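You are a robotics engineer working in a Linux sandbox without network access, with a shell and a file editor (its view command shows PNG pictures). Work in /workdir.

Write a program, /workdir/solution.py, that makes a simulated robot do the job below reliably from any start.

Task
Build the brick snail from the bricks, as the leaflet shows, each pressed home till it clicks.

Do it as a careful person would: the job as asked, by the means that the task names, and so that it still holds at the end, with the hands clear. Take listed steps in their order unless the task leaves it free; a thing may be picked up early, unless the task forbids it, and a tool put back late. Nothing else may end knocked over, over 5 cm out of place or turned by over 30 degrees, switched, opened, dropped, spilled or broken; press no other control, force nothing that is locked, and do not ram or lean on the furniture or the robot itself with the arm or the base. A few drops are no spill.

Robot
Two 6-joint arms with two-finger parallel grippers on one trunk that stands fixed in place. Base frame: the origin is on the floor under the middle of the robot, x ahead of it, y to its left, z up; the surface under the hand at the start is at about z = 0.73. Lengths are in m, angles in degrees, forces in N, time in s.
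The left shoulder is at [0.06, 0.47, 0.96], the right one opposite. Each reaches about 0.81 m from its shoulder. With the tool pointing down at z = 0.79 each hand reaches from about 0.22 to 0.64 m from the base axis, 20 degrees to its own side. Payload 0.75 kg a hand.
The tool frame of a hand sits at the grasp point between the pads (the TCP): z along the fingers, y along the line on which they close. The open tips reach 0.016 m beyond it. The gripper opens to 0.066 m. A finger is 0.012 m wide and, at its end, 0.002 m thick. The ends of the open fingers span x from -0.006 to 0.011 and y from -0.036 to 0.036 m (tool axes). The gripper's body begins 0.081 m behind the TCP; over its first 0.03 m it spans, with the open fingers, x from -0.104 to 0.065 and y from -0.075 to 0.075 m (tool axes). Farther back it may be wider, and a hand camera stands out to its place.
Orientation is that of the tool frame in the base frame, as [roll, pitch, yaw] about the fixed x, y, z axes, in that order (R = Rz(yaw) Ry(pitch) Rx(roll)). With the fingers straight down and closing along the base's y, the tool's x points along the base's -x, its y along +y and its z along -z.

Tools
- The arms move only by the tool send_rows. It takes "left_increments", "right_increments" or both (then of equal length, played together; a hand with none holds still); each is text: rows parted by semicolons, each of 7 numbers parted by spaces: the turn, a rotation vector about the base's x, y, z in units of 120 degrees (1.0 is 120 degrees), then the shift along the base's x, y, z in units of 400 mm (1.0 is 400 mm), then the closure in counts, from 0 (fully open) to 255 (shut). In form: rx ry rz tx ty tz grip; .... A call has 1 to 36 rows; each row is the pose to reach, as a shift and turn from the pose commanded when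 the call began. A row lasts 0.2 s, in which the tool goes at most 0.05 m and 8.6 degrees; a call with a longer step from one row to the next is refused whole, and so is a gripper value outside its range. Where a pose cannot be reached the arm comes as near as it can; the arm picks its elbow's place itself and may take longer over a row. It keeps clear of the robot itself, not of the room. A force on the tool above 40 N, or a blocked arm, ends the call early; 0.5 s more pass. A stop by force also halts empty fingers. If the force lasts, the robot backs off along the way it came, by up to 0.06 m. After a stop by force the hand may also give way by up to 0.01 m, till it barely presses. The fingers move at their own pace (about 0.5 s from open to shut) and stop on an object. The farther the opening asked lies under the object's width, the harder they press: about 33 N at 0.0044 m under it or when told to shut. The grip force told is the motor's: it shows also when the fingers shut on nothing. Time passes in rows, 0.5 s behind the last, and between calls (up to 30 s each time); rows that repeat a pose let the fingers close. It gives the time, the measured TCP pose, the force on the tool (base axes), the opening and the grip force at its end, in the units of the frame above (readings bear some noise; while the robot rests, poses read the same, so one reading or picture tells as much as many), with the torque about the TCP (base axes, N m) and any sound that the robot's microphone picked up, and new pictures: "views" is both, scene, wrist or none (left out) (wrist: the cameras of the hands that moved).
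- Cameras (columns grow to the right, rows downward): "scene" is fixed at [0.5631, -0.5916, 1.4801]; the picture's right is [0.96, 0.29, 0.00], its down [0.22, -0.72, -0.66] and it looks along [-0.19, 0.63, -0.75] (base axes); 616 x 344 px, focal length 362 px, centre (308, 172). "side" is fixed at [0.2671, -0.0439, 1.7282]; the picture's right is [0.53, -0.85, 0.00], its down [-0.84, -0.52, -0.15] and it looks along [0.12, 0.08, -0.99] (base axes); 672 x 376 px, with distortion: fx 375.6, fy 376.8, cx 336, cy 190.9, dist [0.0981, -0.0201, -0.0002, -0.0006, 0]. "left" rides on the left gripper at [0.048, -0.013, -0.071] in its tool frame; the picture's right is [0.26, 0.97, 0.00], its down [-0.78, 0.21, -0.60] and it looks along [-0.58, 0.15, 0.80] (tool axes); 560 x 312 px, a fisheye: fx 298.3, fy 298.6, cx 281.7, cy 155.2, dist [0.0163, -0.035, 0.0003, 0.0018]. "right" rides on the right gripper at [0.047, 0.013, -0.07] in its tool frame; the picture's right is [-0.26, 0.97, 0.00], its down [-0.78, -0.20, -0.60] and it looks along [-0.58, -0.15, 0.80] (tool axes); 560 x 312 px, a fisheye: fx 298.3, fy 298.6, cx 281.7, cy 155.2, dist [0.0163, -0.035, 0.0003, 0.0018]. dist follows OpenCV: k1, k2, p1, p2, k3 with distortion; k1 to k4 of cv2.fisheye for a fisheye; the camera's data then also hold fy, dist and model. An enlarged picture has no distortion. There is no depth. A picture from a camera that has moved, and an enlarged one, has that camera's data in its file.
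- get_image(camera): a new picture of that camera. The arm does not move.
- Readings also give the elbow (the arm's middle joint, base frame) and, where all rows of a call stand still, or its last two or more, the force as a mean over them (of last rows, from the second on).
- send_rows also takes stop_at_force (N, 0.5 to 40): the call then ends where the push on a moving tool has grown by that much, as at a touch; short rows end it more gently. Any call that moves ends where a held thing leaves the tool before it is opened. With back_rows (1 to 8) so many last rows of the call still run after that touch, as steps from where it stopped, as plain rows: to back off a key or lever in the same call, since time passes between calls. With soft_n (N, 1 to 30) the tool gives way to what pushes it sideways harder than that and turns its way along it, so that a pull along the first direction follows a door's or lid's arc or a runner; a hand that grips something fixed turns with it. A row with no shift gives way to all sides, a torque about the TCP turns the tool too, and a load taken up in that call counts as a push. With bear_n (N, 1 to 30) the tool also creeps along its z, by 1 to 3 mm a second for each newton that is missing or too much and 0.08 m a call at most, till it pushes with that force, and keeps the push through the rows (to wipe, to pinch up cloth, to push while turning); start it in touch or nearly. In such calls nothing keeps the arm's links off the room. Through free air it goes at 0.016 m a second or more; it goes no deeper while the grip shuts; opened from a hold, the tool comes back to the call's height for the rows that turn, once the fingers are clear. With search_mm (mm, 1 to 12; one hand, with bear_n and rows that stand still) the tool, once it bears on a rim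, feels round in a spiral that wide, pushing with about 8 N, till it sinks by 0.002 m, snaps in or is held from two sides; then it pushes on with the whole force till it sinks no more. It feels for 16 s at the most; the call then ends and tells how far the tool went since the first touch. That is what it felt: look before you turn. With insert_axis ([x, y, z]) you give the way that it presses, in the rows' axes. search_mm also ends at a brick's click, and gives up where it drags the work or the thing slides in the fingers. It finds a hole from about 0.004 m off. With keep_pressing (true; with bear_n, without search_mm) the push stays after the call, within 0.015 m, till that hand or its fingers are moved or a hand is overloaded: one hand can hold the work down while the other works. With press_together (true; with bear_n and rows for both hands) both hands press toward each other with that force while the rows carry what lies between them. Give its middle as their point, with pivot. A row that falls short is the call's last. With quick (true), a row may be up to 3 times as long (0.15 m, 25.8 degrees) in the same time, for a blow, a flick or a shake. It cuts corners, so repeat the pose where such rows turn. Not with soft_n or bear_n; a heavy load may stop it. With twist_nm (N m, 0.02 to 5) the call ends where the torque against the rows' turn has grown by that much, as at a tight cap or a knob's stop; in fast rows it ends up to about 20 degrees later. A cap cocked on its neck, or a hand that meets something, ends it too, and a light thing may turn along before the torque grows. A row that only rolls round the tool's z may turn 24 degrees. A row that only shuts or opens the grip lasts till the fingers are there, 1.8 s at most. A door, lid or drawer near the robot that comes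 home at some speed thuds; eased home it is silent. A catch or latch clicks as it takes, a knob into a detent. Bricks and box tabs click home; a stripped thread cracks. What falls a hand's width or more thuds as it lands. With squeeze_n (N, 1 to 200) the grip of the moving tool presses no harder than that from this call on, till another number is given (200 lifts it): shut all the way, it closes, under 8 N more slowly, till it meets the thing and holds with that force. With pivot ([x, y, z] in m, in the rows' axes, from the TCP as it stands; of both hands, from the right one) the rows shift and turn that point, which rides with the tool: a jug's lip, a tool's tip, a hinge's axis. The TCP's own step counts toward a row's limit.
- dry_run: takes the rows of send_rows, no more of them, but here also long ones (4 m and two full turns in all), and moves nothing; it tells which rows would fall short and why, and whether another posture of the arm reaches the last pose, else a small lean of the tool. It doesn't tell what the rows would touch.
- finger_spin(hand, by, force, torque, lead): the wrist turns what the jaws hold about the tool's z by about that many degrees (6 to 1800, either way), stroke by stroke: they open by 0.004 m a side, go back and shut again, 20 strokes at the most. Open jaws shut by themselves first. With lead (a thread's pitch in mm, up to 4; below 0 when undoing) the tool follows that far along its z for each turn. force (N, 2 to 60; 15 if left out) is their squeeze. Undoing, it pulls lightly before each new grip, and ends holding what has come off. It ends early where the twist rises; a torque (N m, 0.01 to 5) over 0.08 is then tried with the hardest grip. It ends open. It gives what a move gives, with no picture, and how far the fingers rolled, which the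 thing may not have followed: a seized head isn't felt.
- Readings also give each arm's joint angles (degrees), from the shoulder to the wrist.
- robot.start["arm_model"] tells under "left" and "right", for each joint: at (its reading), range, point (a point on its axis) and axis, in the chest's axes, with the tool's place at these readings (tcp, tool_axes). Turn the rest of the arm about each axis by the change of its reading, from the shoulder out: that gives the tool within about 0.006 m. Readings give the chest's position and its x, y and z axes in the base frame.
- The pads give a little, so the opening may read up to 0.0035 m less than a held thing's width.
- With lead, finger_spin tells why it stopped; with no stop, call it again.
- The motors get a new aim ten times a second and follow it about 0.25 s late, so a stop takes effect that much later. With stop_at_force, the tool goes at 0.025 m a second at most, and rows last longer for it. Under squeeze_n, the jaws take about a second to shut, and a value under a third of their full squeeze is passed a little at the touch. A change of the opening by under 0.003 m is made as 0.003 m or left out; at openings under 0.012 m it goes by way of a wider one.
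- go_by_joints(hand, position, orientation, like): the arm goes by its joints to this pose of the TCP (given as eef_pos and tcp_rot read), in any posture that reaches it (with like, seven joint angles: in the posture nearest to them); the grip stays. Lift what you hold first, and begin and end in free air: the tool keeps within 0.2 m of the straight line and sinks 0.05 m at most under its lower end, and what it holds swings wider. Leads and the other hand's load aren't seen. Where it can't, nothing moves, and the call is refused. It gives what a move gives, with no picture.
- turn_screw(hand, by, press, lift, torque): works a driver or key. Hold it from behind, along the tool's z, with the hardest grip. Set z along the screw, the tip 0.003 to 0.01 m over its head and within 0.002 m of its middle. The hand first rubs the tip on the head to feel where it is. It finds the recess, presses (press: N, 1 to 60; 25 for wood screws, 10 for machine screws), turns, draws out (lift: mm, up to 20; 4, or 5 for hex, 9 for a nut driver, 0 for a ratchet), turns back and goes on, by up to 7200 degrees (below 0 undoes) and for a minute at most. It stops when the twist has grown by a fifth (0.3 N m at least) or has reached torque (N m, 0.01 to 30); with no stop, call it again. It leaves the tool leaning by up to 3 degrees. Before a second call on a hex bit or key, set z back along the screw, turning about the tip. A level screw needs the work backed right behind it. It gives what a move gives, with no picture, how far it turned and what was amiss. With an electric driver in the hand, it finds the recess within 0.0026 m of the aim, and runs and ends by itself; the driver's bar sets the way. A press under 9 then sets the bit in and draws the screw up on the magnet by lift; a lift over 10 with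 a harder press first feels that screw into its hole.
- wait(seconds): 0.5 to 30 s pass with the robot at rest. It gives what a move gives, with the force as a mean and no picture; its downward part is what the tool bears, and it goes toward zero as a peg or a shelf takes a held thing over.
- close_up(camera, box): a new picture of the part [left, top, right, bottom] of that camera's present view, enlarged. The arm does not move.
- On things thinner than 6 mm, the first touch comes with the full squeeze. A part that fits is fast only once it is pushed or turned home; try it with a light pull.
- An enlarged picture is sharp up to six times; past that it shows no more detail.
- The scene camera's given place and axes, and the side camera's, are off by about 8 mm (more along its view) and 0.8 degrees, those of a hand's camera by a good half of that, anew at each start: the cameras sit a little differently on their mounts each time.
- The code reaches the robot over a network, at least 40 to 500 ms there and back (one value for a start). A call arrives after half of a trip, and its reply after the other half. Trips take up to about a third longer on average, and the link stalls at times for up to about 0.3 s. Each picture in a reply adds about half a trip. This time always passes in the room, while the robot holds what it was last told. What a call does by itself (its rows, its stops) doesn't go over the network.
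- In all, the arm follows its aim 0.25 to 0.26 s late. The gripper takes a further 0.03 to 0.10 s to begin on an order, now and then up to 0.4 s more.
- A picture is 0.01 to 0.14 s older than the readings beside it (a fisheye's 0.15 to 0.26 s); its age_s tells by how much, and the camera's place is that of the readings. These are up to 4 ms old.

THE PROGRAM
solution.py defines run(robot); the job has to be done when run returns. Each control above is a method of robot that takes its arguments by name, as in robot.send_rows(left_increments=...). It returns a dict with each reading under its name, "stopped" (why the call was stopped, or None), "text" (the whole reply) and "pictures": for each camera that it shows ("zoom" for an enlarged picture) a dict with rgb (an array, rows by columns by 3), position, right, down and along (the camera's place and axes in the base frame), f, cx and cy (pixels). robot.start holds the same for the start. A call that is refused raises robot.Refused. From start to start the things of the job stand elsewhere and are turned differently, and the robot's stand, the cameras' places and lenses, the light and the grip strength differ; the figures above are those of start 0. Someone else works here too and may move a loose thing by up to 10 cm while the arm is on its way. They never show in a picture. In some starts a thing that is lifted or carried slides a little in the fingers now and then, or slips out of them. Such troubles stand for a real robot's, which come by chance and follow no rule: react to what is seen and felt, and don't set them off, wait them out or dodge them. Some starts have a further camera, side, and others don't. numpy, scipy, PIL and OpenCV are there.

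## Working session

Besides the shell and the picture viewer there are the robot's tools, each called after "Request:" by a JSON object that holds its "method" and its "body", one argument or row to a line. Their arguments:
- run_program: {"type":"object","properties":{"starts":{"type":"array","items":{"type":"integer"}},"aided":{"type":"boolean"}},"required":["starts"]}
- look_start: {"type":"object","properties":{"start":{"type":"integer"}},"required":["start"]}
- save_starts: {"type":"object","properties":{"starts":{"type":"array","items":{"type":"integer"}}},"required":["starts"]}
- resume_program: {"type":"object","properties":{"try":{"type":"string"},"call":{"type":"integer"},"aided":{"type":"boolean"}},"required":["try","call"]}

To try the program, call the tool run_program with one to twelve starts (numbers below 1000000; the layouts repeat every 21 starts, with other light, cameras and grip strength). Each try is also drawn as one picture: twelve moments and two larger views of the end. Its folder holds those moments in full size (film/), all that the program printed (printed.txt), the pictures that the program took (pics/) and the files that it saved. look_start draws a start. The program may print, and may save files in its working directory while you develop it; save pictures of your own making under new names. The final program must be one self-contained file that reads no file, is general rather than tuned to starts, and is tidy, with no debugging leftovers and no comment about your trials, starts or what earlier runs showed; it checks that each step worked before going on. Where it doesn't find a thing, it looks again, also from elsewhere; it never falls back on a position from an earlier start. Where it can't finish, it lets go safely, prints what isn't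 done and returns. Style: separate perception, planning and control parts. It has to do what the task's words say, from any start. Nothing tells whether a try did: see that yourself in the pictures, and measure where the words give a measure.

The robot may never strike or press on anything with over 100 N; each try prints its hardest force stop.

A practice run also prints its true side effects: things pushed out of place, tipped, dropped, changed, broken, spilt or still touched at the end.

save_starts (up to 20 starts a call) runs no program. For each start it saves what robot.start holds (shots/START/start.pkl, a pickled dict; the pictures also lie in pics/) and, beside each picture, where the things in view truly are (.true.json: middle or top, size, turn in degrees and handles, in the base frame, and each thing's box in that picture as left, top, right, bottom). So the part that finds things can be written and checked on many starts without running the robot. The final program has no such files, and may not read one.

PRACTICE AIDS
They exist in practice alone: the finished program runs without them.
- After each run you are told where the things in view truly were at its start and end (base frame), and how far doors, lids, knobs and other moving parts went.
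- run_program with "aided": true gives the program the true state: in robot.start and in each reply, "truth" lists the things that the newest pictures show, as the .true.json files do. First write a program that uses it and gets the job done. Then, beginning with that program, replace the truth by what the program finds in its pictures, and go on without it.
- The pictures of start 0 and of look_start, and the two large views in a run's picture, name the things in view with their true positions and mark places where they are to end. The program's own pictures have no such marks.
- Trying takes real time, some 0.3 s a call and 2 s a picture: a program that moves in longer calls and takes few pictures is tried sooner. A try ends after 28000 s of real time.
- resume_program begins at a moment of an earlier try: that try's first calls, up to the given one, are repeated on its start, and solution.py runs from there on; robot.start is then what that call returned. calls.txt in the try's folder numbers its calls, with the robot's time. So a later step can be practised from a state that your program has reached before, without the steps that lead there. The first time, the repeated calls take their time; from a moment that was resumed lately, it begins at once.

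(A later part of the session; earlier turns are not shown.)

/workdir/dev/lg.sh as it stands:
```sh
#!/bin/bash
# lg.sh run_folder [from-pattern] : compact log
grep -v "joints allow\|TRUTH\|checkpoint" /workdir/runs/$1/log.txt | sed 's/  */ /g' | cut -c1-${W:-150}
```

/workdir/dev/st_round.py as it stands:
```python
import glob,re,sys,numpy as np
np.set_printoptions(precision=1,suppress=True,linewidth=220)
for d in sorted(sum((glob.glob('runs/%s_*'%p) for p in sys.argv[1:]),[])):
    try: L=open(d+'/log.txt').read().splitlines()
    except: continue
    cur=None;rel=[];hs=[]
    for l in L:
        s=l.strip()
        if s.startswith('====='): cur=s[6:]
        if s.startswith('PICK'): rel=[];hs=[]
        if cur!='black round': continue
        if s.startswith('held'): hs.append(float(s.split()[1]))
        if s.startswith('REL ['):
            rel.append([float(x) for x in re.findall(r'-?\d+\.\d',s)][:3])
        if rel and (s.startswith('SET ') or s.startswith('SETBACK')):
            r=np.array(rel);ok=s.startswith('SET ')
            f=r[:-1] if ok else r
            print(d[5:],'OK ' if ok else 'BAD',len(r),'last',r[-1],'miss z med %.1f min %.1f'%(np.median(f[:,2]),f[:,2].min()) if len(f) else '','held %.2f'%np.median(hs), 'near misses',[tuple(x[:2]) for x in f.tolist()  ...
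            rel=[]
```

Request:
{"method": "run_program", "body": {
  "starts": [215,222,217,219]
}}

```text
start 215: the program ran to its end; ended at 962 s after 556 calls; force stops 0; side effects: none; picture: runs/049_start215/film.png
truly, at the start (base frame, m): green base plate middle [0.447, -0.08, 0.735], turned 90.0 degrees; yellow two-by-two sloped brick middle [0.416, -0.264, 0.742], turned 160.0 degrees; yellow two-by-four brick middle [0.393, 0.084, 0.742], turned 41.0 degrees; yellow two-by-four brick middle [0.539, -0.129, 0.742], turned -70.0 degrees; red two-by-three brick middle [0.479, 0.137, 0.742], turned 156.0 degrees; white two-by-three brick middle [0.331, -0.015, 0.742], turned 13.0 degrees; yellow two-by-two brick middle [0.295, 0.163, 0.742], turned -163.0 degrees; white two-by-two brick middle [0.579, 0.122, 0.742], turned -103.0 degrees; blue two-by-four brick middle [0.326, -0.181, 0.742], turned 58.0 degrees; red two-by-two sloped brick middle [0.502, -0.23, 0.742], turned -106.0 degrees; white two-by-two brick middle [0.322, -0.262, 0.742], turned 163.0 degrees; red two-by-two sloped brick middle [0.425, 0.204, 0.742], turned -75.0 degrees; yellow two-by-three brick middle [0.351, 0.267, 0.742], turned 55.0 degrees; black round brick middle [0.272, 0.078, 0.742], turned 85.0 degrees; black round brick middle [0.475, 0.045, 0.742], turned -95.0 degrees; sticker middle [0.431, 0.375, 0.805], turned -90.0 degrees
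truly, at the end (base frame, m): green base plate middle [0.405, -0.122, 0.735], turned 104.0 degrees; yellow two-by-two sloped brick middle [0.39, -0.06, 0.748], turned 104.0 degrees; yellow two-by-four brick middle [0.401, -0.106, 0.748], turned 104.0 degrees; yellow two-by-four brick middle [0.417, -0.168, 0.748], turned -76.0 degrees; red two-by-three brick middle [0.396, -0.083, 0.767], turned 104.0 degrees; white two-by-three brick middle [0.407, -0.129, 0.767], turned 104.0 degrees; yellow two-by-two brick middle [0.421, -0.184, 0.767], turned -76.0 degrees; white two-by-two brick middle [0.401, -0.106, 0.806], turned -76.0 degrees; blue two-by-four brick middle [0.405, -0.122, 0.786], turned 104.0 degrees; red two-by-two sloped brick middle [0.394, -0.075, 0.806], turned 104.0 degrees; white two-by-two brick middle [0.394, -0.075, 0.786], turned -166.0 degrees; red two-by-two sloped brick middle [0.409, -0.137, 0.806], turned -76.0 degrees; yellow two-by-three brick middle [0.423, -0.192, 0.786], turned 104.0 degrees; black round brick middle [0.419, -0.209, 0.806], turned 59.0 degrees; black round brick middle [0.435, -0.205, 0.806], turned 179.0 degrees; sticker middle [0.431, 0.375, 0.805], turned -90.0 degrees
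truly, parts that move: gift box front wall turns from 90 (shut) to 0 (open) degrees: 0 at the start, 0 to 0 on the way, 0 at the end
The snail is built; every brick clicked and was seen in its place.

start 222: the program ran to its end; ended at 1011 s after 555 calls; force stops 0; side effects: none; picture: runs/049_start222/film.png
truly, at the start (base frame, m): green base plate middle [0.401, 0.105, 0.735], turned -69.0 degrees; yellow two-by-two sloped brick middle [0.336, -0.122, 0.742], turned 124.0 degrees; yellow two-by-four brick middle [0.363, 0.335, 0.742], turned 91.0 degrees; yellow two-by-four brick middle [0.324, -0.196, 0.742], turned -109.0 degrees; red two-by-three brick middle [0.265, 0.286, 0.742], turned -26.0 degrees; white two-by-three brick middle [0.647, -0.235, 0.742], turned -60.0 degrees; yellow two-by-two brick middle [0.281, 0.355, 0.742], turned -135.0 degrees; white two-by-two brick middle [0.543, 0.056, 0.742], turned 102.0 degrees; blue two-by-four brick middle [0.513, -0.14, 0.742], turned 126.0 degrees; red two-by-two sloped brick middle [0.531, -0.238, 0.742], turned -58.0 degrees; white two-by-two brick middle [0.27, -0.273, 0.742], turned -70.0 degrees; red two-by-two sloped brick middle [0.276, 0.119, 0.742], turned -75.0 degrees; yellow two-by-three brick middle [0.511, 0.27, 0.742], turned 22.0 degrees; black round brick middle [0.575, 0.186, 0.742], turned 137.0 degrees; black round brick middle [0.426, 0.322, 0.742], turned 4.0 degrees; sticker middle [0.431, 0.475, 0.805], turned -90.0 degrees
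truly, at the end (base frame, m): green base plate middle [0.375, 0.14, 0.735], turned -67.0 degrees; yellow two-by-two sloped brick middle [0.4, 0.081, 0.748], turned -67.0 degrees; yellow two-by-four brick middle [0.356, 0.185, 0.748], turned 113.0 degrees; yellow two-by-four brick middle [0.381, 0.126, 0.748], turned -67.0 degrees; red two-by-three brick middle [0.39, 0.103, 0.767], turned -67.0 degrees; white two-by-three brick middle [0.372, 0.148, 0.767], turned -67.0 degrees; yellow two-by-two brick middle [0.35, 0.199, 0.767], turned -157.0 degrees; white two-by-two brick middle [0.393, 0.096, 0.787], turned 113.0 degrees; blue two-by-four brick middle [0.375, 0.14, 0.787], turned 113.0 degrees; red two-by-two sloped brick middle [0.369, 0.155, 0.806], turned 113.0 degrees; white two-by-two brick middle [0.381, 0.126, 0.806], turned -67.0 degrees; red two-by-two sloped brick middle [0.393, 0.096, 0.806], turned -67.0 degrees; yellow two-by-three brick middle [0.347, 0.207, 0.786], turned -67.0 degrees; black round brick middle [0.333, 0.218, 0.806], turned -178.0 degrees; black round brick middle [0.348, 0.225, 0.806], turned 47.0 degrees; sticker middle [0.431, 0.475, 0.805], turned -90.0 degrees
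truly, parts that move: gift box right front ear turns from 90 (shut) to 0 (open) degrees: -0 at the start, -0 to -0 on the way, -0 at the end
Setback with the yellow 2x2 slope: the yellow 2x2 slope is not where it was seen.
The snail is built; every brick clicked and was seen in its place.

start 217: the program ran to its end; ended at 1224 s after 638 calls; force stops 0; side effects: none; picture: runs/049_start217/film.png
truly, at the start (base frame, m): green base plate middle [0.46, 0.011, 0.735], turned -174.0 degrees; yellow two-by-two sloped brick middle [0.319, -0.123, 0.742], turned -53.0 degrees; yellow two-by-four brick middle [0.521, 0.167, 0.742], turned 74.0 degrees; yellow two-by-four brick middle [0.606, -0.231, 0.742], turned 164.0 degrees; red two-by-three brick middle [0.32, 0.434, 0.742], turned 143.0 degrees; white two-by-three brick middle [0.616, -0.111, 0.742], turned -106.0 degrees; yellow two-by-two brick middle [0.619, 0.196, 0.742], turned 118.0 degrees; white two-by-two brick middle [0.533, 0.343, 0.742], turned 133.0 degrees; blue two-by-four brick middle [0.494, -0.122, 0.742], turned -67.0 degrees; red two-by-two sloped brick middle [0.314, 0.052, 0.742], turned -151.0 degrees; white two-by-two brick middle [0.418, -0.125, 0.742], turned 149.0 degrees; red two-by-two sloped brick middle [0.516, 0.407, 0.742], turned -41.0 degrees; yellow two-by-three brick middle [0.316, 0.155, 0.742], turned -27.0 degrees; black round brick middle [0.737, 0.402, 0.742], turned 57.0 degrees; black round brick middle [0.585, 0.303, 0.742], turned 52.0 degrees; sticker middle [0.481, 0.525, 0.805], turned -90.0 degrees
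truly, at the end (base frame, m): green base plate middle [0.428, 0.108, 0.735], turned -147.0 degrees; yellow two-by-two sloped brick middle [0.482, 0.143, 0.748], turned 33.0 degrees; yellow two-by-four brick middle [0.388, 0.081, 0.748], turned -147.0 degrees; yellow two-by-four brick middle [0.442, 0.116, 0.748], turned 33.0 degrees; red two-by-three brick middle [0.462, 0.13, 0.767], turned -147.0 degrees; white two-by-three brick middle [0.422, 0.103, 0.767], turned 33.0 degrees; yellow two-by-two brick middle [0.375, 0.073, 0.767], turned 33.0 degrees; white two-by-two brick middle [0.468, 0.134, 0.787], turned -147.0 degrees; blue two-by-four brick middle [0.428, 0.108, 0.787], turned 33.0 degrees; red two-by-two sloped brick middle [0.468, 0.134, 0.806], turned 33.0 degrees; white two-by-two brick middle [0.442, 0.116, 0.806], turned -147.0 degrees; red two-by-two sloped brick middle [0.415, 0.099, 0.806], turned -147.0 degrees; yellow two-by-three brick middle [0.368, 0.068, 0.787], turned -147.0 degrees; black round brick middle [0.359, 0.052, 0.806], turned 4.0 degrees; black round brick middle [0.35, 0.066, 0.806], turned 13.0 degrees; sticker middle [0.481, 0.525, 0.805], turned -90.0 degrees
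truly, parts that move: gift box right front ear turns from 90 (shut) to 0 (open) degrees: -0 at the start, -0 to -0 on the way, -0 at the end
Setback with the blue 2x4 brick: the blue 2x4 brick is not where it was seen.
The snail is built; every brick clicked and was seen in its place.

start 219: the program ran to its end; ended at 1324 s after 701 calls; force stops 1, the hardest at 41 N; side effects: none; picture: runs/049_start219/film.png
truly, at the start (base frame, m): green base plate middle [0.491, 0.038, 0.735], turned 164.0 degrees; yellow two-by-two sloped brick middle [0.328, 0.11, 0.742], turned -66.0 degrees; yellow two-by-four brick middle [0.406, 0.21, 0.742], turned -171.0 degrees; yellow two-by-four brick middle [0.56, -0.16, 0.742], turned -83.0 degrees; red two-by-three brick middle [0.446, -0.164, 0.742], turned 129.0 degrees; white two-by-three brick middle [0.329, -0.237, 0.742], turned 76.0 degrees; yellow two-by-two brick middle [0.39, 0.348, 0.742], turned 86.0 degrees; white two-by-two brick middle [0.316, 0.285, 0.742], turned 132.0 degrees; blue two-by-four brick middle [0.446, -0.332, 0.742], turned 7.0 degrees; red two-by-two sloped brick middle [0.373, -0.096, 0.742], turned -90.0 degrees; white two-by-two brick middle [0.569, -0.277, 0.742], turned -33.0 degrees; red two-by-two sloped brick middle [0.578, 0.162, 0.742], turned -3.0 degrees; yellow two-by-three brick middle [0.332, 0.205, 0.742], turned -179.0 degrees; black round brick middle [0.625, 0.3, 0.742], turned 143.0 degrees; black round brick middle [0.324, 0.043, 0.742], turned -162.0 degrees; sticker middle [0.481, 0.425, 0.805], turned -90.0 degrees
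truly, at the end (base frame, m): green base plate middle [0.405, 0.096, 0.735], turned -153.0 degrees; yellow two-by-two sloped brick middle [0.462, 0.125, 0.748], turned 27.0 degrees; yellow two-by-four brick middle [0.362, 0.074, 0.748], turned -153.0 degrees; yellow two-by-four brick middle [0.419, 0.103, 0.748], turned 27.0 degrees; red two-by-three brick middle [0.441, 0.114, 0.767], turned 27.0 degrees; white two-by-three brick middle [0.398, 0.092, 0.767], turned -153.0 degrees; yellow two-by-two brick middle [0.348, 0.067, 0.767], turned 117.0 degrees; white two-by-two brick middle [0.448, 0.118, 0.787], turned -153.0 degrees; blue two-by-four brick middle [0.405, 0.096, 0.787], turned -153.0 degrees; red two-by-two sloped brick middle [0.391, 0.089, 0.806], turned -153.0 degrees; white two-by-two brick middle [0.419, 0.103, 0.806], turned 27.0 degrees; red two-by-two sloped brick middle [0.448, 0.118, 0.806], turned 27.0 degrees; yellow two-by-three brick middle [0.341, 0.063, 0.787], turned 27.0 degrees; black round brick middle [0.33, 0.049, 0.806], turned 97.0 degrees; black round brick middle [0.323, 0.063, 0.806], turned -169.0 degrees; sticker middle [0.481, 0.425, 0.805], turned -90.0 degrees
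truly, parts that move: gift box front wall turns from 90 (shut) to 0 (open) degrees: 0 at the start, 0 to 0 on the way, 0 at the end
Setback with the yellow 2x4 brick: the yellow 2x4 brick cannot be taken where it lies.
Not sure: the yellow 2x2 slope of layer 1 is set, but was not both heard and seen to go home.
```

```bash
cd /workdir; W=190 dev/lg.sh 049_start219 | grep -n "=====\|SETBACK\|SET \|RELAY\|DRAG\|PICK\|STOP\|HANGS\|TOP\|MEND\|TEXT\|SITE\|BEYOND\|SEEK\|SOUND\|WAY\|misfit" | head -50; python3 dev/st_round.py 049 | cut -c1-150; grep -h APPARENT runs/049*/log.txt
```

```text
20:===== yellow 2x4 brick
21:SITE [0.06 0.47 0.96] [ -75.0 45.0 0.0 | 0.0 0.0 45.0]
29:RELAY black round [0.314 0.027 0.73 ] [0. 0. 1.] right 0.04 0.0316 lean [0.044 0.075]
48:SITE [0.06 0.47 0.96] [ -75.0 45.0 0.0 | 0.0 0.0 45.0]
57:RELAY yellow 2x2 slope [0.327 0.103 0.73 ] [0. 0. 1.] left 0.03 0.0476 lean [0. 0.]
74:SITE [0.06 0.47 0.96] [ -75.0 45.0 0.0 | 0.0 0.0 45.0]
90:PICK yellow 2x4 brick [0.399 0.193] 0.28 0.0476
121: SOUND heard: click
124: SET yellow 2x4 brick attempts 2 heard: click
128: misfit yellow 2x4 brick 0.75 n361 [ -0.0 0.0 0.3 | -0.1 0.2 0.0]
129:===== yellow 2x4 brick
130:SETBACK the yellow 2x4 brick cannot be taken where it lies
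146:===== yellow 2x4 brick
147:WAY
149:RELAY yellow 2x3 brick [0.321 0.184 0.73 ] [0. 0. 1.] left 0.09 0.0636 lean [-0. -0.]
168:RELAY yellow 2x4 brick [ 0.549 -0.17 0.73 ] [0. 0. 1.] right 1.19 0.0476 lean [0.423 0. ]
196:PICK yellow 2x4 brick [0.316 0.143] 0.32 0.0476
217: SOUND heard: click
220: SET yellow 2x4 brick attempts 1 heard: click
224: misfit yellow 2x4 brick 0.78 n319 [ -0.1 -0.0 0.1 | -0.0 0.3 -0.0]
225:===== yellow 2x2 slope
226:PICK yellow 2x2 slope [0.478 0.2 ] 0.47 0.0476
260: SET yellow 2x2 slope attempts 1 
264: misfit yellow 2x2 slope 0.76 n134 [ -0.0 0.1 0.4 | 0.1 0.1 -0.2]
275: TOP 
278: misfit yellow 2x2 slope 0.78 n105 [ 0.0 0.0 0.6 | -0.1 0.2 -0.2]
290: TOP 
293: misfit yellow 2x2 slope 0.78 n105 [ 0.0 0.1 0.5 | 0.0 0.3 -0.2]
302: TEXT stopped in row 4 (left hand): the force on the tool passed its limit at 41 N (the readings are from after the stop); the commanded pose is now the measured one
303: STOPPED stopped in row 4 (left hand): the force on the tool passed its limit at 41 N (the readings are from after the stop); the commanded pose is now the measured one [11.36, -8.72, 38.3] 
308: TOP 
312: misfit yellow 2x2 slope 0.80 n105 [ 0.0 0.1 0.4 | 0.0 0.3 -0.2]
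313:===== red 2x3 brick
315:RELAY red 2x3 brick [ 0.436 -0.175 0.73 ] [0. 0. 1.] right 1.56 0.0476 lean [-0.5 0. ]
335:PICK red 2x3 brick [0.316 0.146] 0.27 0.0476
368: SOUND heard: click
371: SET red 2x3 brick attempts 2 heard: click
375: misfit red 2x3 brick 0.73 n270 [ -0.1 0.1 0.2 | 0.3 0.3 -0.1]
376:===== white 2x3 brick
378:RELAY white 2x3 brick [ 0.32 -0.248 0.73 ] [0. 0. 1.] right 1.53 0.0476 lean [ 0.5 -0. ]
398:PICK white 2x3 brick [0.315 0.143] 0.28 0.0476
419: SOUND heard: click
422: SET white 2x3 brick attempts 1 heard: click
426: misfit white 2x3 brick 0.80 n285 [ 0.0 0.1 0.4 | 0.1 0.3 0.1]
427:===== yellow 2x2 brick
428:PICK yellow 2x2 brick [0.377 0.324] 0.23 0.0476
455: SOUND heard: click
458: SET yellow 2x2 brick attempts 2 heard: click
462: misfit yellow 2x2 brick 0.70 n196 [ 0.1 0.1 0.4 | 0.1 0.3 -0.0]
463:===== blue 2x4 brick
049_start215 OK  6 last [ 1.  -0.8  4.2] miss z med 3.4 min 2.7 held 0.59 near misses []
049_start215 OK  1 last [-0.4  0.5  2.5]  held 0.54 near misses []
049_start217 OK  3 last [ 0.4 -0.1  4.3] miss z med 3.8 min 3.7 held 0.65 near misses []
049_start217 OK  1 last [-0.5  0.1  2.5]  held 0.64 near misses []
049_start219 OK  3 last [-0.1  0.1  3.9] miss z med 3.1 min 3.0 held 0.59 near misses []
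049_start219 OK  1 last [-0.5  0.2  2.9]  held 0.58 near misses []
049_start222 OK  3 last [1.  0.  3.9] miss z med 2.8 min 2.8 held 0.61 near misses [(-0.7, -0.1)]
049_start222 OK  1 last [ 0.2 -0.3  2. ]  held 0.59 near misses []
    APPARENT [ 0.083  0.643 -1.506]
    APPARENT [-0.064  0.187 -0.433]
    APPARENT [-0.19   0.547 -1.19 ]
    APPARENT [ 0.188 -0.658 -1.375]
```

```bash
cd /workdir; ls; ls src dev; ls runs | tail -8; cat dev/mk.sh; wc -l src/*.py; diff -r src /tmp/src_049 && echo same
```

```text
__pycache__
dev
pics
runs
shots
solution.py
src
start0
dev:
aid.py
base0.py
base1.py
dbg.py
e_body.py
e_coll.py
e_drop.py
e_fing.py
e_fric.py
e_fric2.py
e_id.py
e_lock.py
e_look.py
e_noside.py
e_pull.py
e_r3.py
e_r4.py
e_rep.py
e_res.py
e_round.py
e_round2.py
e_shape.py
e_snap.py
e_survey.py
e_tiles.py
layouts.pkl
lg.sh
lib.py
mk.sh
mont.py
plot.py
simplan.py
slides.py
st_ease.py
st_other.py
st_round.py
stat.py
stats.py
sub.py
t_arm.py
t_body.py
t_box.py
t_det.py
t_glare.py
t_gr.py
t_litter.py
t_look.py
t_look2.py
t_miss.py
t_stray.py
t_topple.py
tiles.py

src:
a_geometry.py
b_shapes.py
c_tracking.py
d_hand_eye.py
e_finding.py
f_kinematics.py
g_plans.py
h_arm.py
i_hand.py
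k_job.py
045_start20
046_start20
047_start215
048_start222
049_start215
049_start217
049_start219
049_start222
#!/bin/bash
# usage: mk.sh [extra files]  -> solution.py = sources + debug helpers + extras ; mk.sh final -> clean
cd /workdir
if [ "$1" = final ]; then cat src/[a-y]_*.py | grep -v '#D$' > solution.py; else cat src/[a-y]_*.py dev/dbg.py "$@" > solution.py; fi
python3 -m py_compile solution.py && echo built
   112 src/a_geometry.py
   198 src/b_shapes.py
   239 src/c_tracking.py
   116 src/d_hand_eye.py
   371 src/e_finding.py
    73 src/f_kinematics.py
   493 src/g_plans.py
   264 src/h_arm.py
   411 src/i_hand.py
   303 src/k_job.py
  2580 total
same
```

```bash
cd /workdir; W=190 dev/lg.sh 049_start219 | sed -n 215,320p; cat runs/049_start219/printed.txt | tail -30
```

```text
 pic 25 site
 REL [ 0.1 0.0 3.4 | 0.1 -0.0 0.0]
 SOUND heard: click
 push 24 [7.09, -7.46, 27.33] sync [-0.013 1.217 2.327] xyz [415.416 75.465 762.899] w 0.0304
 push 0 [-0.18, 0.51, -1.81] sync [-0.174 -0.201 0.272] xyz [415.12 75.573 762.993] w 0.0304
 SET yellow 2x4 brick attempts 1 heard: click
 go [ 0.2 -0.1 0.3 | -0.2 -0.2 -0.0] t 445 w 0.0394 [0.85, -0.47, -3.54] sync [0.4 0.626 0.022]
 sight plate 12 rise 0 0.72 0.81 n1334 [ -1.4 1.6 0.0 | -0.1 0.1 0.1]
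 pic 26 locate
 misfit yellow 2x4 brick 0.78 n319 [ -0.1 -0.0 0.1 | -0.0 0.3 -0.0]
===== yellow 2x2 slope
PICK yellow 2x2 slope [0.478 0.2 ] 0.47 0.0476
 go [ 1.0 0.7 -0.8 | 0.0 -0.1 -0.2] t 453 w 0.0481 [7.26, -4.1, -2.03] sync [0.981 0.213 2.423]
 sight slope 2 rise 0 0.75 0.87 n163 [ 14.3 0.6 -3.2 | 0.2 0.0 -0.6]
 pic 27 locate
 go [ 1.7 0.2 -0.3 | -0.1 -0.1 -0.1] t 455 w 0.0481 [-4.66, 2.43, 1.4] sync [-0.784 -0.353 -1.757]
 sight slope 2 rise 0 0.72 0.84 n147 [ -0.2 -0.6 1.3 | -0.3 -0.0 -0.2]
 pic 28 locate
 go [ 0.7 1.0 -0.1 | 0.2 0.2 0.1] t 457 w 0.0481 [0.82, -0.09, 1.78] sync [-0.482 -0.524 0.542]
 go [ -0.9 1.4 -1.2 | 0.0 0.1 -0.2] t 459 w 0.0481 [0.69, -0.7, 1.55] sync [-0.729 0.198 -0.029]
 shut 0.0304 32.9
 go [ 0.7 -0.3 1.1 | -0.0 0.0 -0.1] t 462 w 0.0304 [0.69, -0.21, -3.57] sync [ 0.54 -0.033 0.545]
 held 0.73 n115 [ -0.1 -0.0 -0.7 | 0.3 -0.3 -0.3]
 go [ 0.6 0.2 1.2 | -0.2 -0.0 -0.2] t 467 w 0.0304 [-6.56, 5.41, 0.84] sync [-1.189 -0.226 -2.548]
 held 0.72 n116 [ 0.2 -0.5 -0.5 | 0.8 -0.2 0.5]
 sight plate 12 rise 0 0.72 0.80 n711 [ -2.0 -2.8 2.2 | 0.0 -0.0 0.1]
 pic 29 site
 go [ 0.2 -0.5 0.2 | -0.3 -0.1 -0.3] t 470 w 0.0304 [-5.3, 5.18, 1.32] sync [-1.198 -0.063 -2.693]
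 held 0.72 n117 [ 0.1 -0.1 -0.2 | 0.1 0.2 0.0]
 sight plate 12 rise 0 0.71 0.79 n616 [ -0.3 0.0 0.1 | -0.1 0.0 -0.1]
 pic 30 site
 REL [ -0.9 0.3 3.8 | 0.2 -0.1 0.0]
 push 24 [7.04, -5.68, 29.9] sync [0.039 1.304 1.563] xyz [452.416 96.178 763.068] w 0.0307
 held 0.65 n119 [ -0.1 0.0 -2.5 | 0.7 -0.4 -0.8]
 sight plate 12 rise 0 0.74 0.83 n592 [ 0.9 -0.5 4.1 | -0.4 -0.5 1.1]
 pic 31 site
 REL [ -0.2 0.1 -0.1 | 0.4 0.2 -0.4]
 push 20 [1.73, -1.02, 22.35] sync [-0.221 0.406 0.965] xyz [448.561 99.127 754.692] w 0.0304
 push 23 [6.75, -5.18, 31.1] sync [0.273 1.263 2.108] xyz [448.664 99.131 754.504] w 0.0304
 push 26 [5.49, -4.33, 34.47] sync [0.284 1.39 2.275] xyz [448.667 99.24 754.416] w 0.0304
 push 0 [-1.47, 1.09, -0.6] sync [-0.09 -0.41 -0.161] xyz [448.171 99.548 754.701] w 0.0304
 held 0.65 n116 [ -0.1 0.0 -0.1 | -0.2 -0.0 -0.1]
 sight plate 12 rise 0 0.73 0.83 n571 [ -2.6 2.5 -3.9 | 0.6 0.5 0.1]
 pic 32 site
 REL [ -0.3 0.2 -0.1 | 0.6 0.3 -0.3]
 SET yellow 2x2 slope attempts 1 
 go [ 1.3 -1.3 3.3 | -0.4 -0.4 -0.0] t 487 w 0.0394 [3.3, -2.71, -3.15] sync [0.443 0.586 1.312]
 sight plate 12 rise 0 0.73 0.80 n989 [ -0.1 -0.5 -0.2 | -0.2 -0.0 -0.0]
 pic 33 locate
 misfit yellow 2x2 slope 0.76 n134 [ -0.0 0.1 0.4 | 0.1 0.1 -0.2]
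 go [ 0.0 1.2 0.1 | 0.0 0.2 -0.4] t 493 w 0.0136 [7.3, -6.48, -2.28] sync [0.843 0.389 3.151]
 sight plate 12 rise 0 0.73 0.81 n914 [ -0.0 0.1 -0.0 | 0.0 0.0 0.0]
 pic 34 locate
 go [ -0.5 1.3 -0.4 | 0.2 0.2 0.1] t 496 w 0.0136 [0.55, -0.41, 1.89] sync [-0.646 -0.135 0.48 ]
 go [ -1.5 0.5 1.5 | 0.4 0.3 -0.0] t 498 w 0.0136 [-4.8, 4.57, 3.76] sync [-0.825 -0.55 -1.429]
 push 20 [8.36, -7.2, 26.3] sync [0.059 1.463 2.495] xyz [445.201 96.638 776.259] w 0.0136
 push 23 [9.75, -8.16, 29.52] sync [0.081 1.71 2.906] xyz [445.011 96.951 776.271] w 0.013
 push 26 [10.78, -9.52, 33.09] sync [0.099 2.092 3.071] xyz [444.92 97.067 776.397] w 0.0128
 push 0 [2.26, -1.54, -0.42] sync [ 0.153 -0.073 0.743] xyz [444.895 96.265 776.398] w 0.0139
 go [ 0.3 -0.5 2.4 | -0.0 0.0 0.1] t 508 w 0.0136 [1.39, -1.4, -3.49] sync [0.483 0.103 1.1 ]
 TOP 
 sight plate 12 rise 0 0.74 0.81 n1068 [ 0.5 -0.5 0.1 | -0.0 0.1 -0.3]
 pic 35 locate
 misfit yellow 2x2 slope 0.78 n105 [ 0.0 0.0 0.6 | -0.1 0.2 -0.2]
 go [ -0.7 -0.1 0.8 | 0.1 0.0 -0.0] t 514 w 0.0145 [-5.78, 5.04, 1.24] sync [-1.056 -0.1 -2.253]
 sight plate 12 rise 0 0.73 0.81 n928 [ 0.1 0.3 0.0 | 0.1 -0.1 0.0]
 pic 36 locate
 go [ -1.3 -0.0 -1.1 | 0.2 0.2 -0.1] t 516 w 0.0145 [-0.09, -0.19, 2.05] sync [-0.579 -0.249 0.041]
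 go [ 0.4 -1.2 1.8 | -0.2 -0.3 -0.1] t 518 w 0.0145 [0.94, -1.05, 2.05] sync [-0.863 0.35 0.027]
 push 20 [8.36, -6.77, 25.69] sync [-0.007 1.402 2.346] xyz [447.401 95.004 776.165] w 0.0136
 push 23 [8.04, -7.03, 31.25] sync [0.362 1.294 2.379] xyz [447.4 94.907 776.172] w 0.0139
 push 26 [5.26, -3.62, 32.63] sync [0.058 0.872 1.581] xyz [447.415 95.112 776.18 ] w 0.0136
 push 29 [9.37, -7.92, 37.08] sync [0.451 1.414 3.105] xyz [447.319 95.216 776.18 ] w 0.0136
 push 0 [-3.17, 3.19, -0.29] sync [-0.241 -0.43 -0.988] xyz [446.533 95.937 776.458] w 0.0145
 go [ 0.1 -0.0 0.8 | -0.1 -0.0 -0.0] t 529 w 0.0145 [0.72, -0.88, -3.3] sync [0.448 0.362 0.424]
 TOP 
 sight plate 12 rise 0 0.73 0.81 n1063 [ -0.6 0.4 -0.2 | 0.0 0.1 0.2]
 pic 37 locate
 misfit yellow 2x2 slope 0.78 n105 [ 0.0 0.1 0.5 | 0.0 0.3 -0.2]
 go [ 0.5 -0.5 0.6 | -0.1 -0.0 0.0] t 535 w 0.0139 [-5.9, 5.63, 0.74] sync [-0.975 -0.438 -2.426]
 sight plate 12 rise 0 0.73 0.81 n929 [ 0.0 0.0 0.0 | -0.0 0.0 0.0]
 pic 38 locate
 go [ -1.3 0.2 -0.5 | 0.1 0.0 0.0] t 538 w 0.0139 [0.55, -0.31, 1.9] sync [-0.74 0.017 0.015]
 go [ 0.4 -0.8 1.8 | -0.2 -0.0 -0.1] t 540 w 0.0139 [-3.8, 3.3, 1.88] sync [-0.994 -0.137 -1.505]
 push 20 [8.01, -6.65, 25.28] sync [-0.025 1.244 2.236] xyz [447.344 95.426 776.316] w 0.013
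 push 23 [9.08, -7.58, 30.89] sync [0.172 1.814 2.457] xyz [447.25 95.538 776.436] w 0.0133
 push 26 [6.66, -5.54, 32.62] sync [0.062 1.345 2.18 ] xyz [447.163 95.749 776.45 ] w 0.0128
 TEXT stopped in row 4 (left hand): the force on the tool passed its limit at 41 N (the readings are from after the stop); the commanded pose is now the measured one
 STOPPED stopped in row 4 (left hand): the force on the tool passed its limit at 41 N (the readings are from after the stop); the commanded pose is now the measured one [11.36, -8.72, 38.3] 
 push 29 [11.36, -8.72, 38.3] sync [0. 0. 0.] xyz [447.141 95.249 776.456] w 0.0139
 push 0 [3.75, -3.54, -2.43] sync [-0.936 -7.308 -2.882] xyz [487.905 56.263 824.414] w 0.0139
 confirm False [ 0.096 -2.312 0.117 -0.093 0.071 0.059]
 go [ 2.3 -2.3 4.3 | -0.5 -0.4 0.0] t 552 w 0.0139 [8.2, -7.2, -1.6] sync [1.008 0.257 3.421]
 TOP 
 go [ -1.2 -0.4 -0.1 | 0.1 0.0 -0.1] t 557 w 0.0661 [-0.02, 0.35, 1.58] sync [-0.686 -0.147 0.05 ]
 sight plate 12 rise 0 0.73 0.81 n1053 [ 0.5 -0.4 -0.0 | -0.0 -0.0 -0.4]
 pic 39 locate
 misfit yellow 2x2 slope 0.80 n105 [ 0.0 0.1 0.4 | 0.0 0.3 -0.2]
===== red 2x3 brick
 go [ 1.3 -0.9 -0.4 | 0.0 -0.5 -0.1] t 562 w 0.0661 [3.79, -0.63, -0.11] sync [0.447 0.272 1.079]
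RELAY red 2x3 brick [ 0.436 -0.175 0.73 ] [0. 0. 1.] right 1.56 0.0476 lean [-0.5 0. ]
 go [ -1.1 0.5 0.1 | 0.6 0.1 0.1] t 569 w 0.0473 [-4.08, -5.15, 1.24] sync [-1.281 0.304 -2.49 ]
 sight brick 3 rise 0 0.83 0.90 n256 [ 6.1 4.1 -4.1 | 0.6 -0.2 0.9]
 pic 40 locate
 go [ -1.7 0.7 1.1 | 0.4 0.2 -0.1] t 572 w 0.0473 [-3.99, -4.51, 2.0] sync [-1.154 -0.048 -2.174]
 sight brick 3 rise 0 0.81 0.85 n256 [ 0.7 0.5 0.9 | 0.0 0.4 0.1]
Setback with the yellow 2x4 brick: the yellow 2x4 brick cannot be taken where it lies.
Not sure: the yellow 2x2 slope of layer 1 is set, but was not both heard and seen to go home.
```

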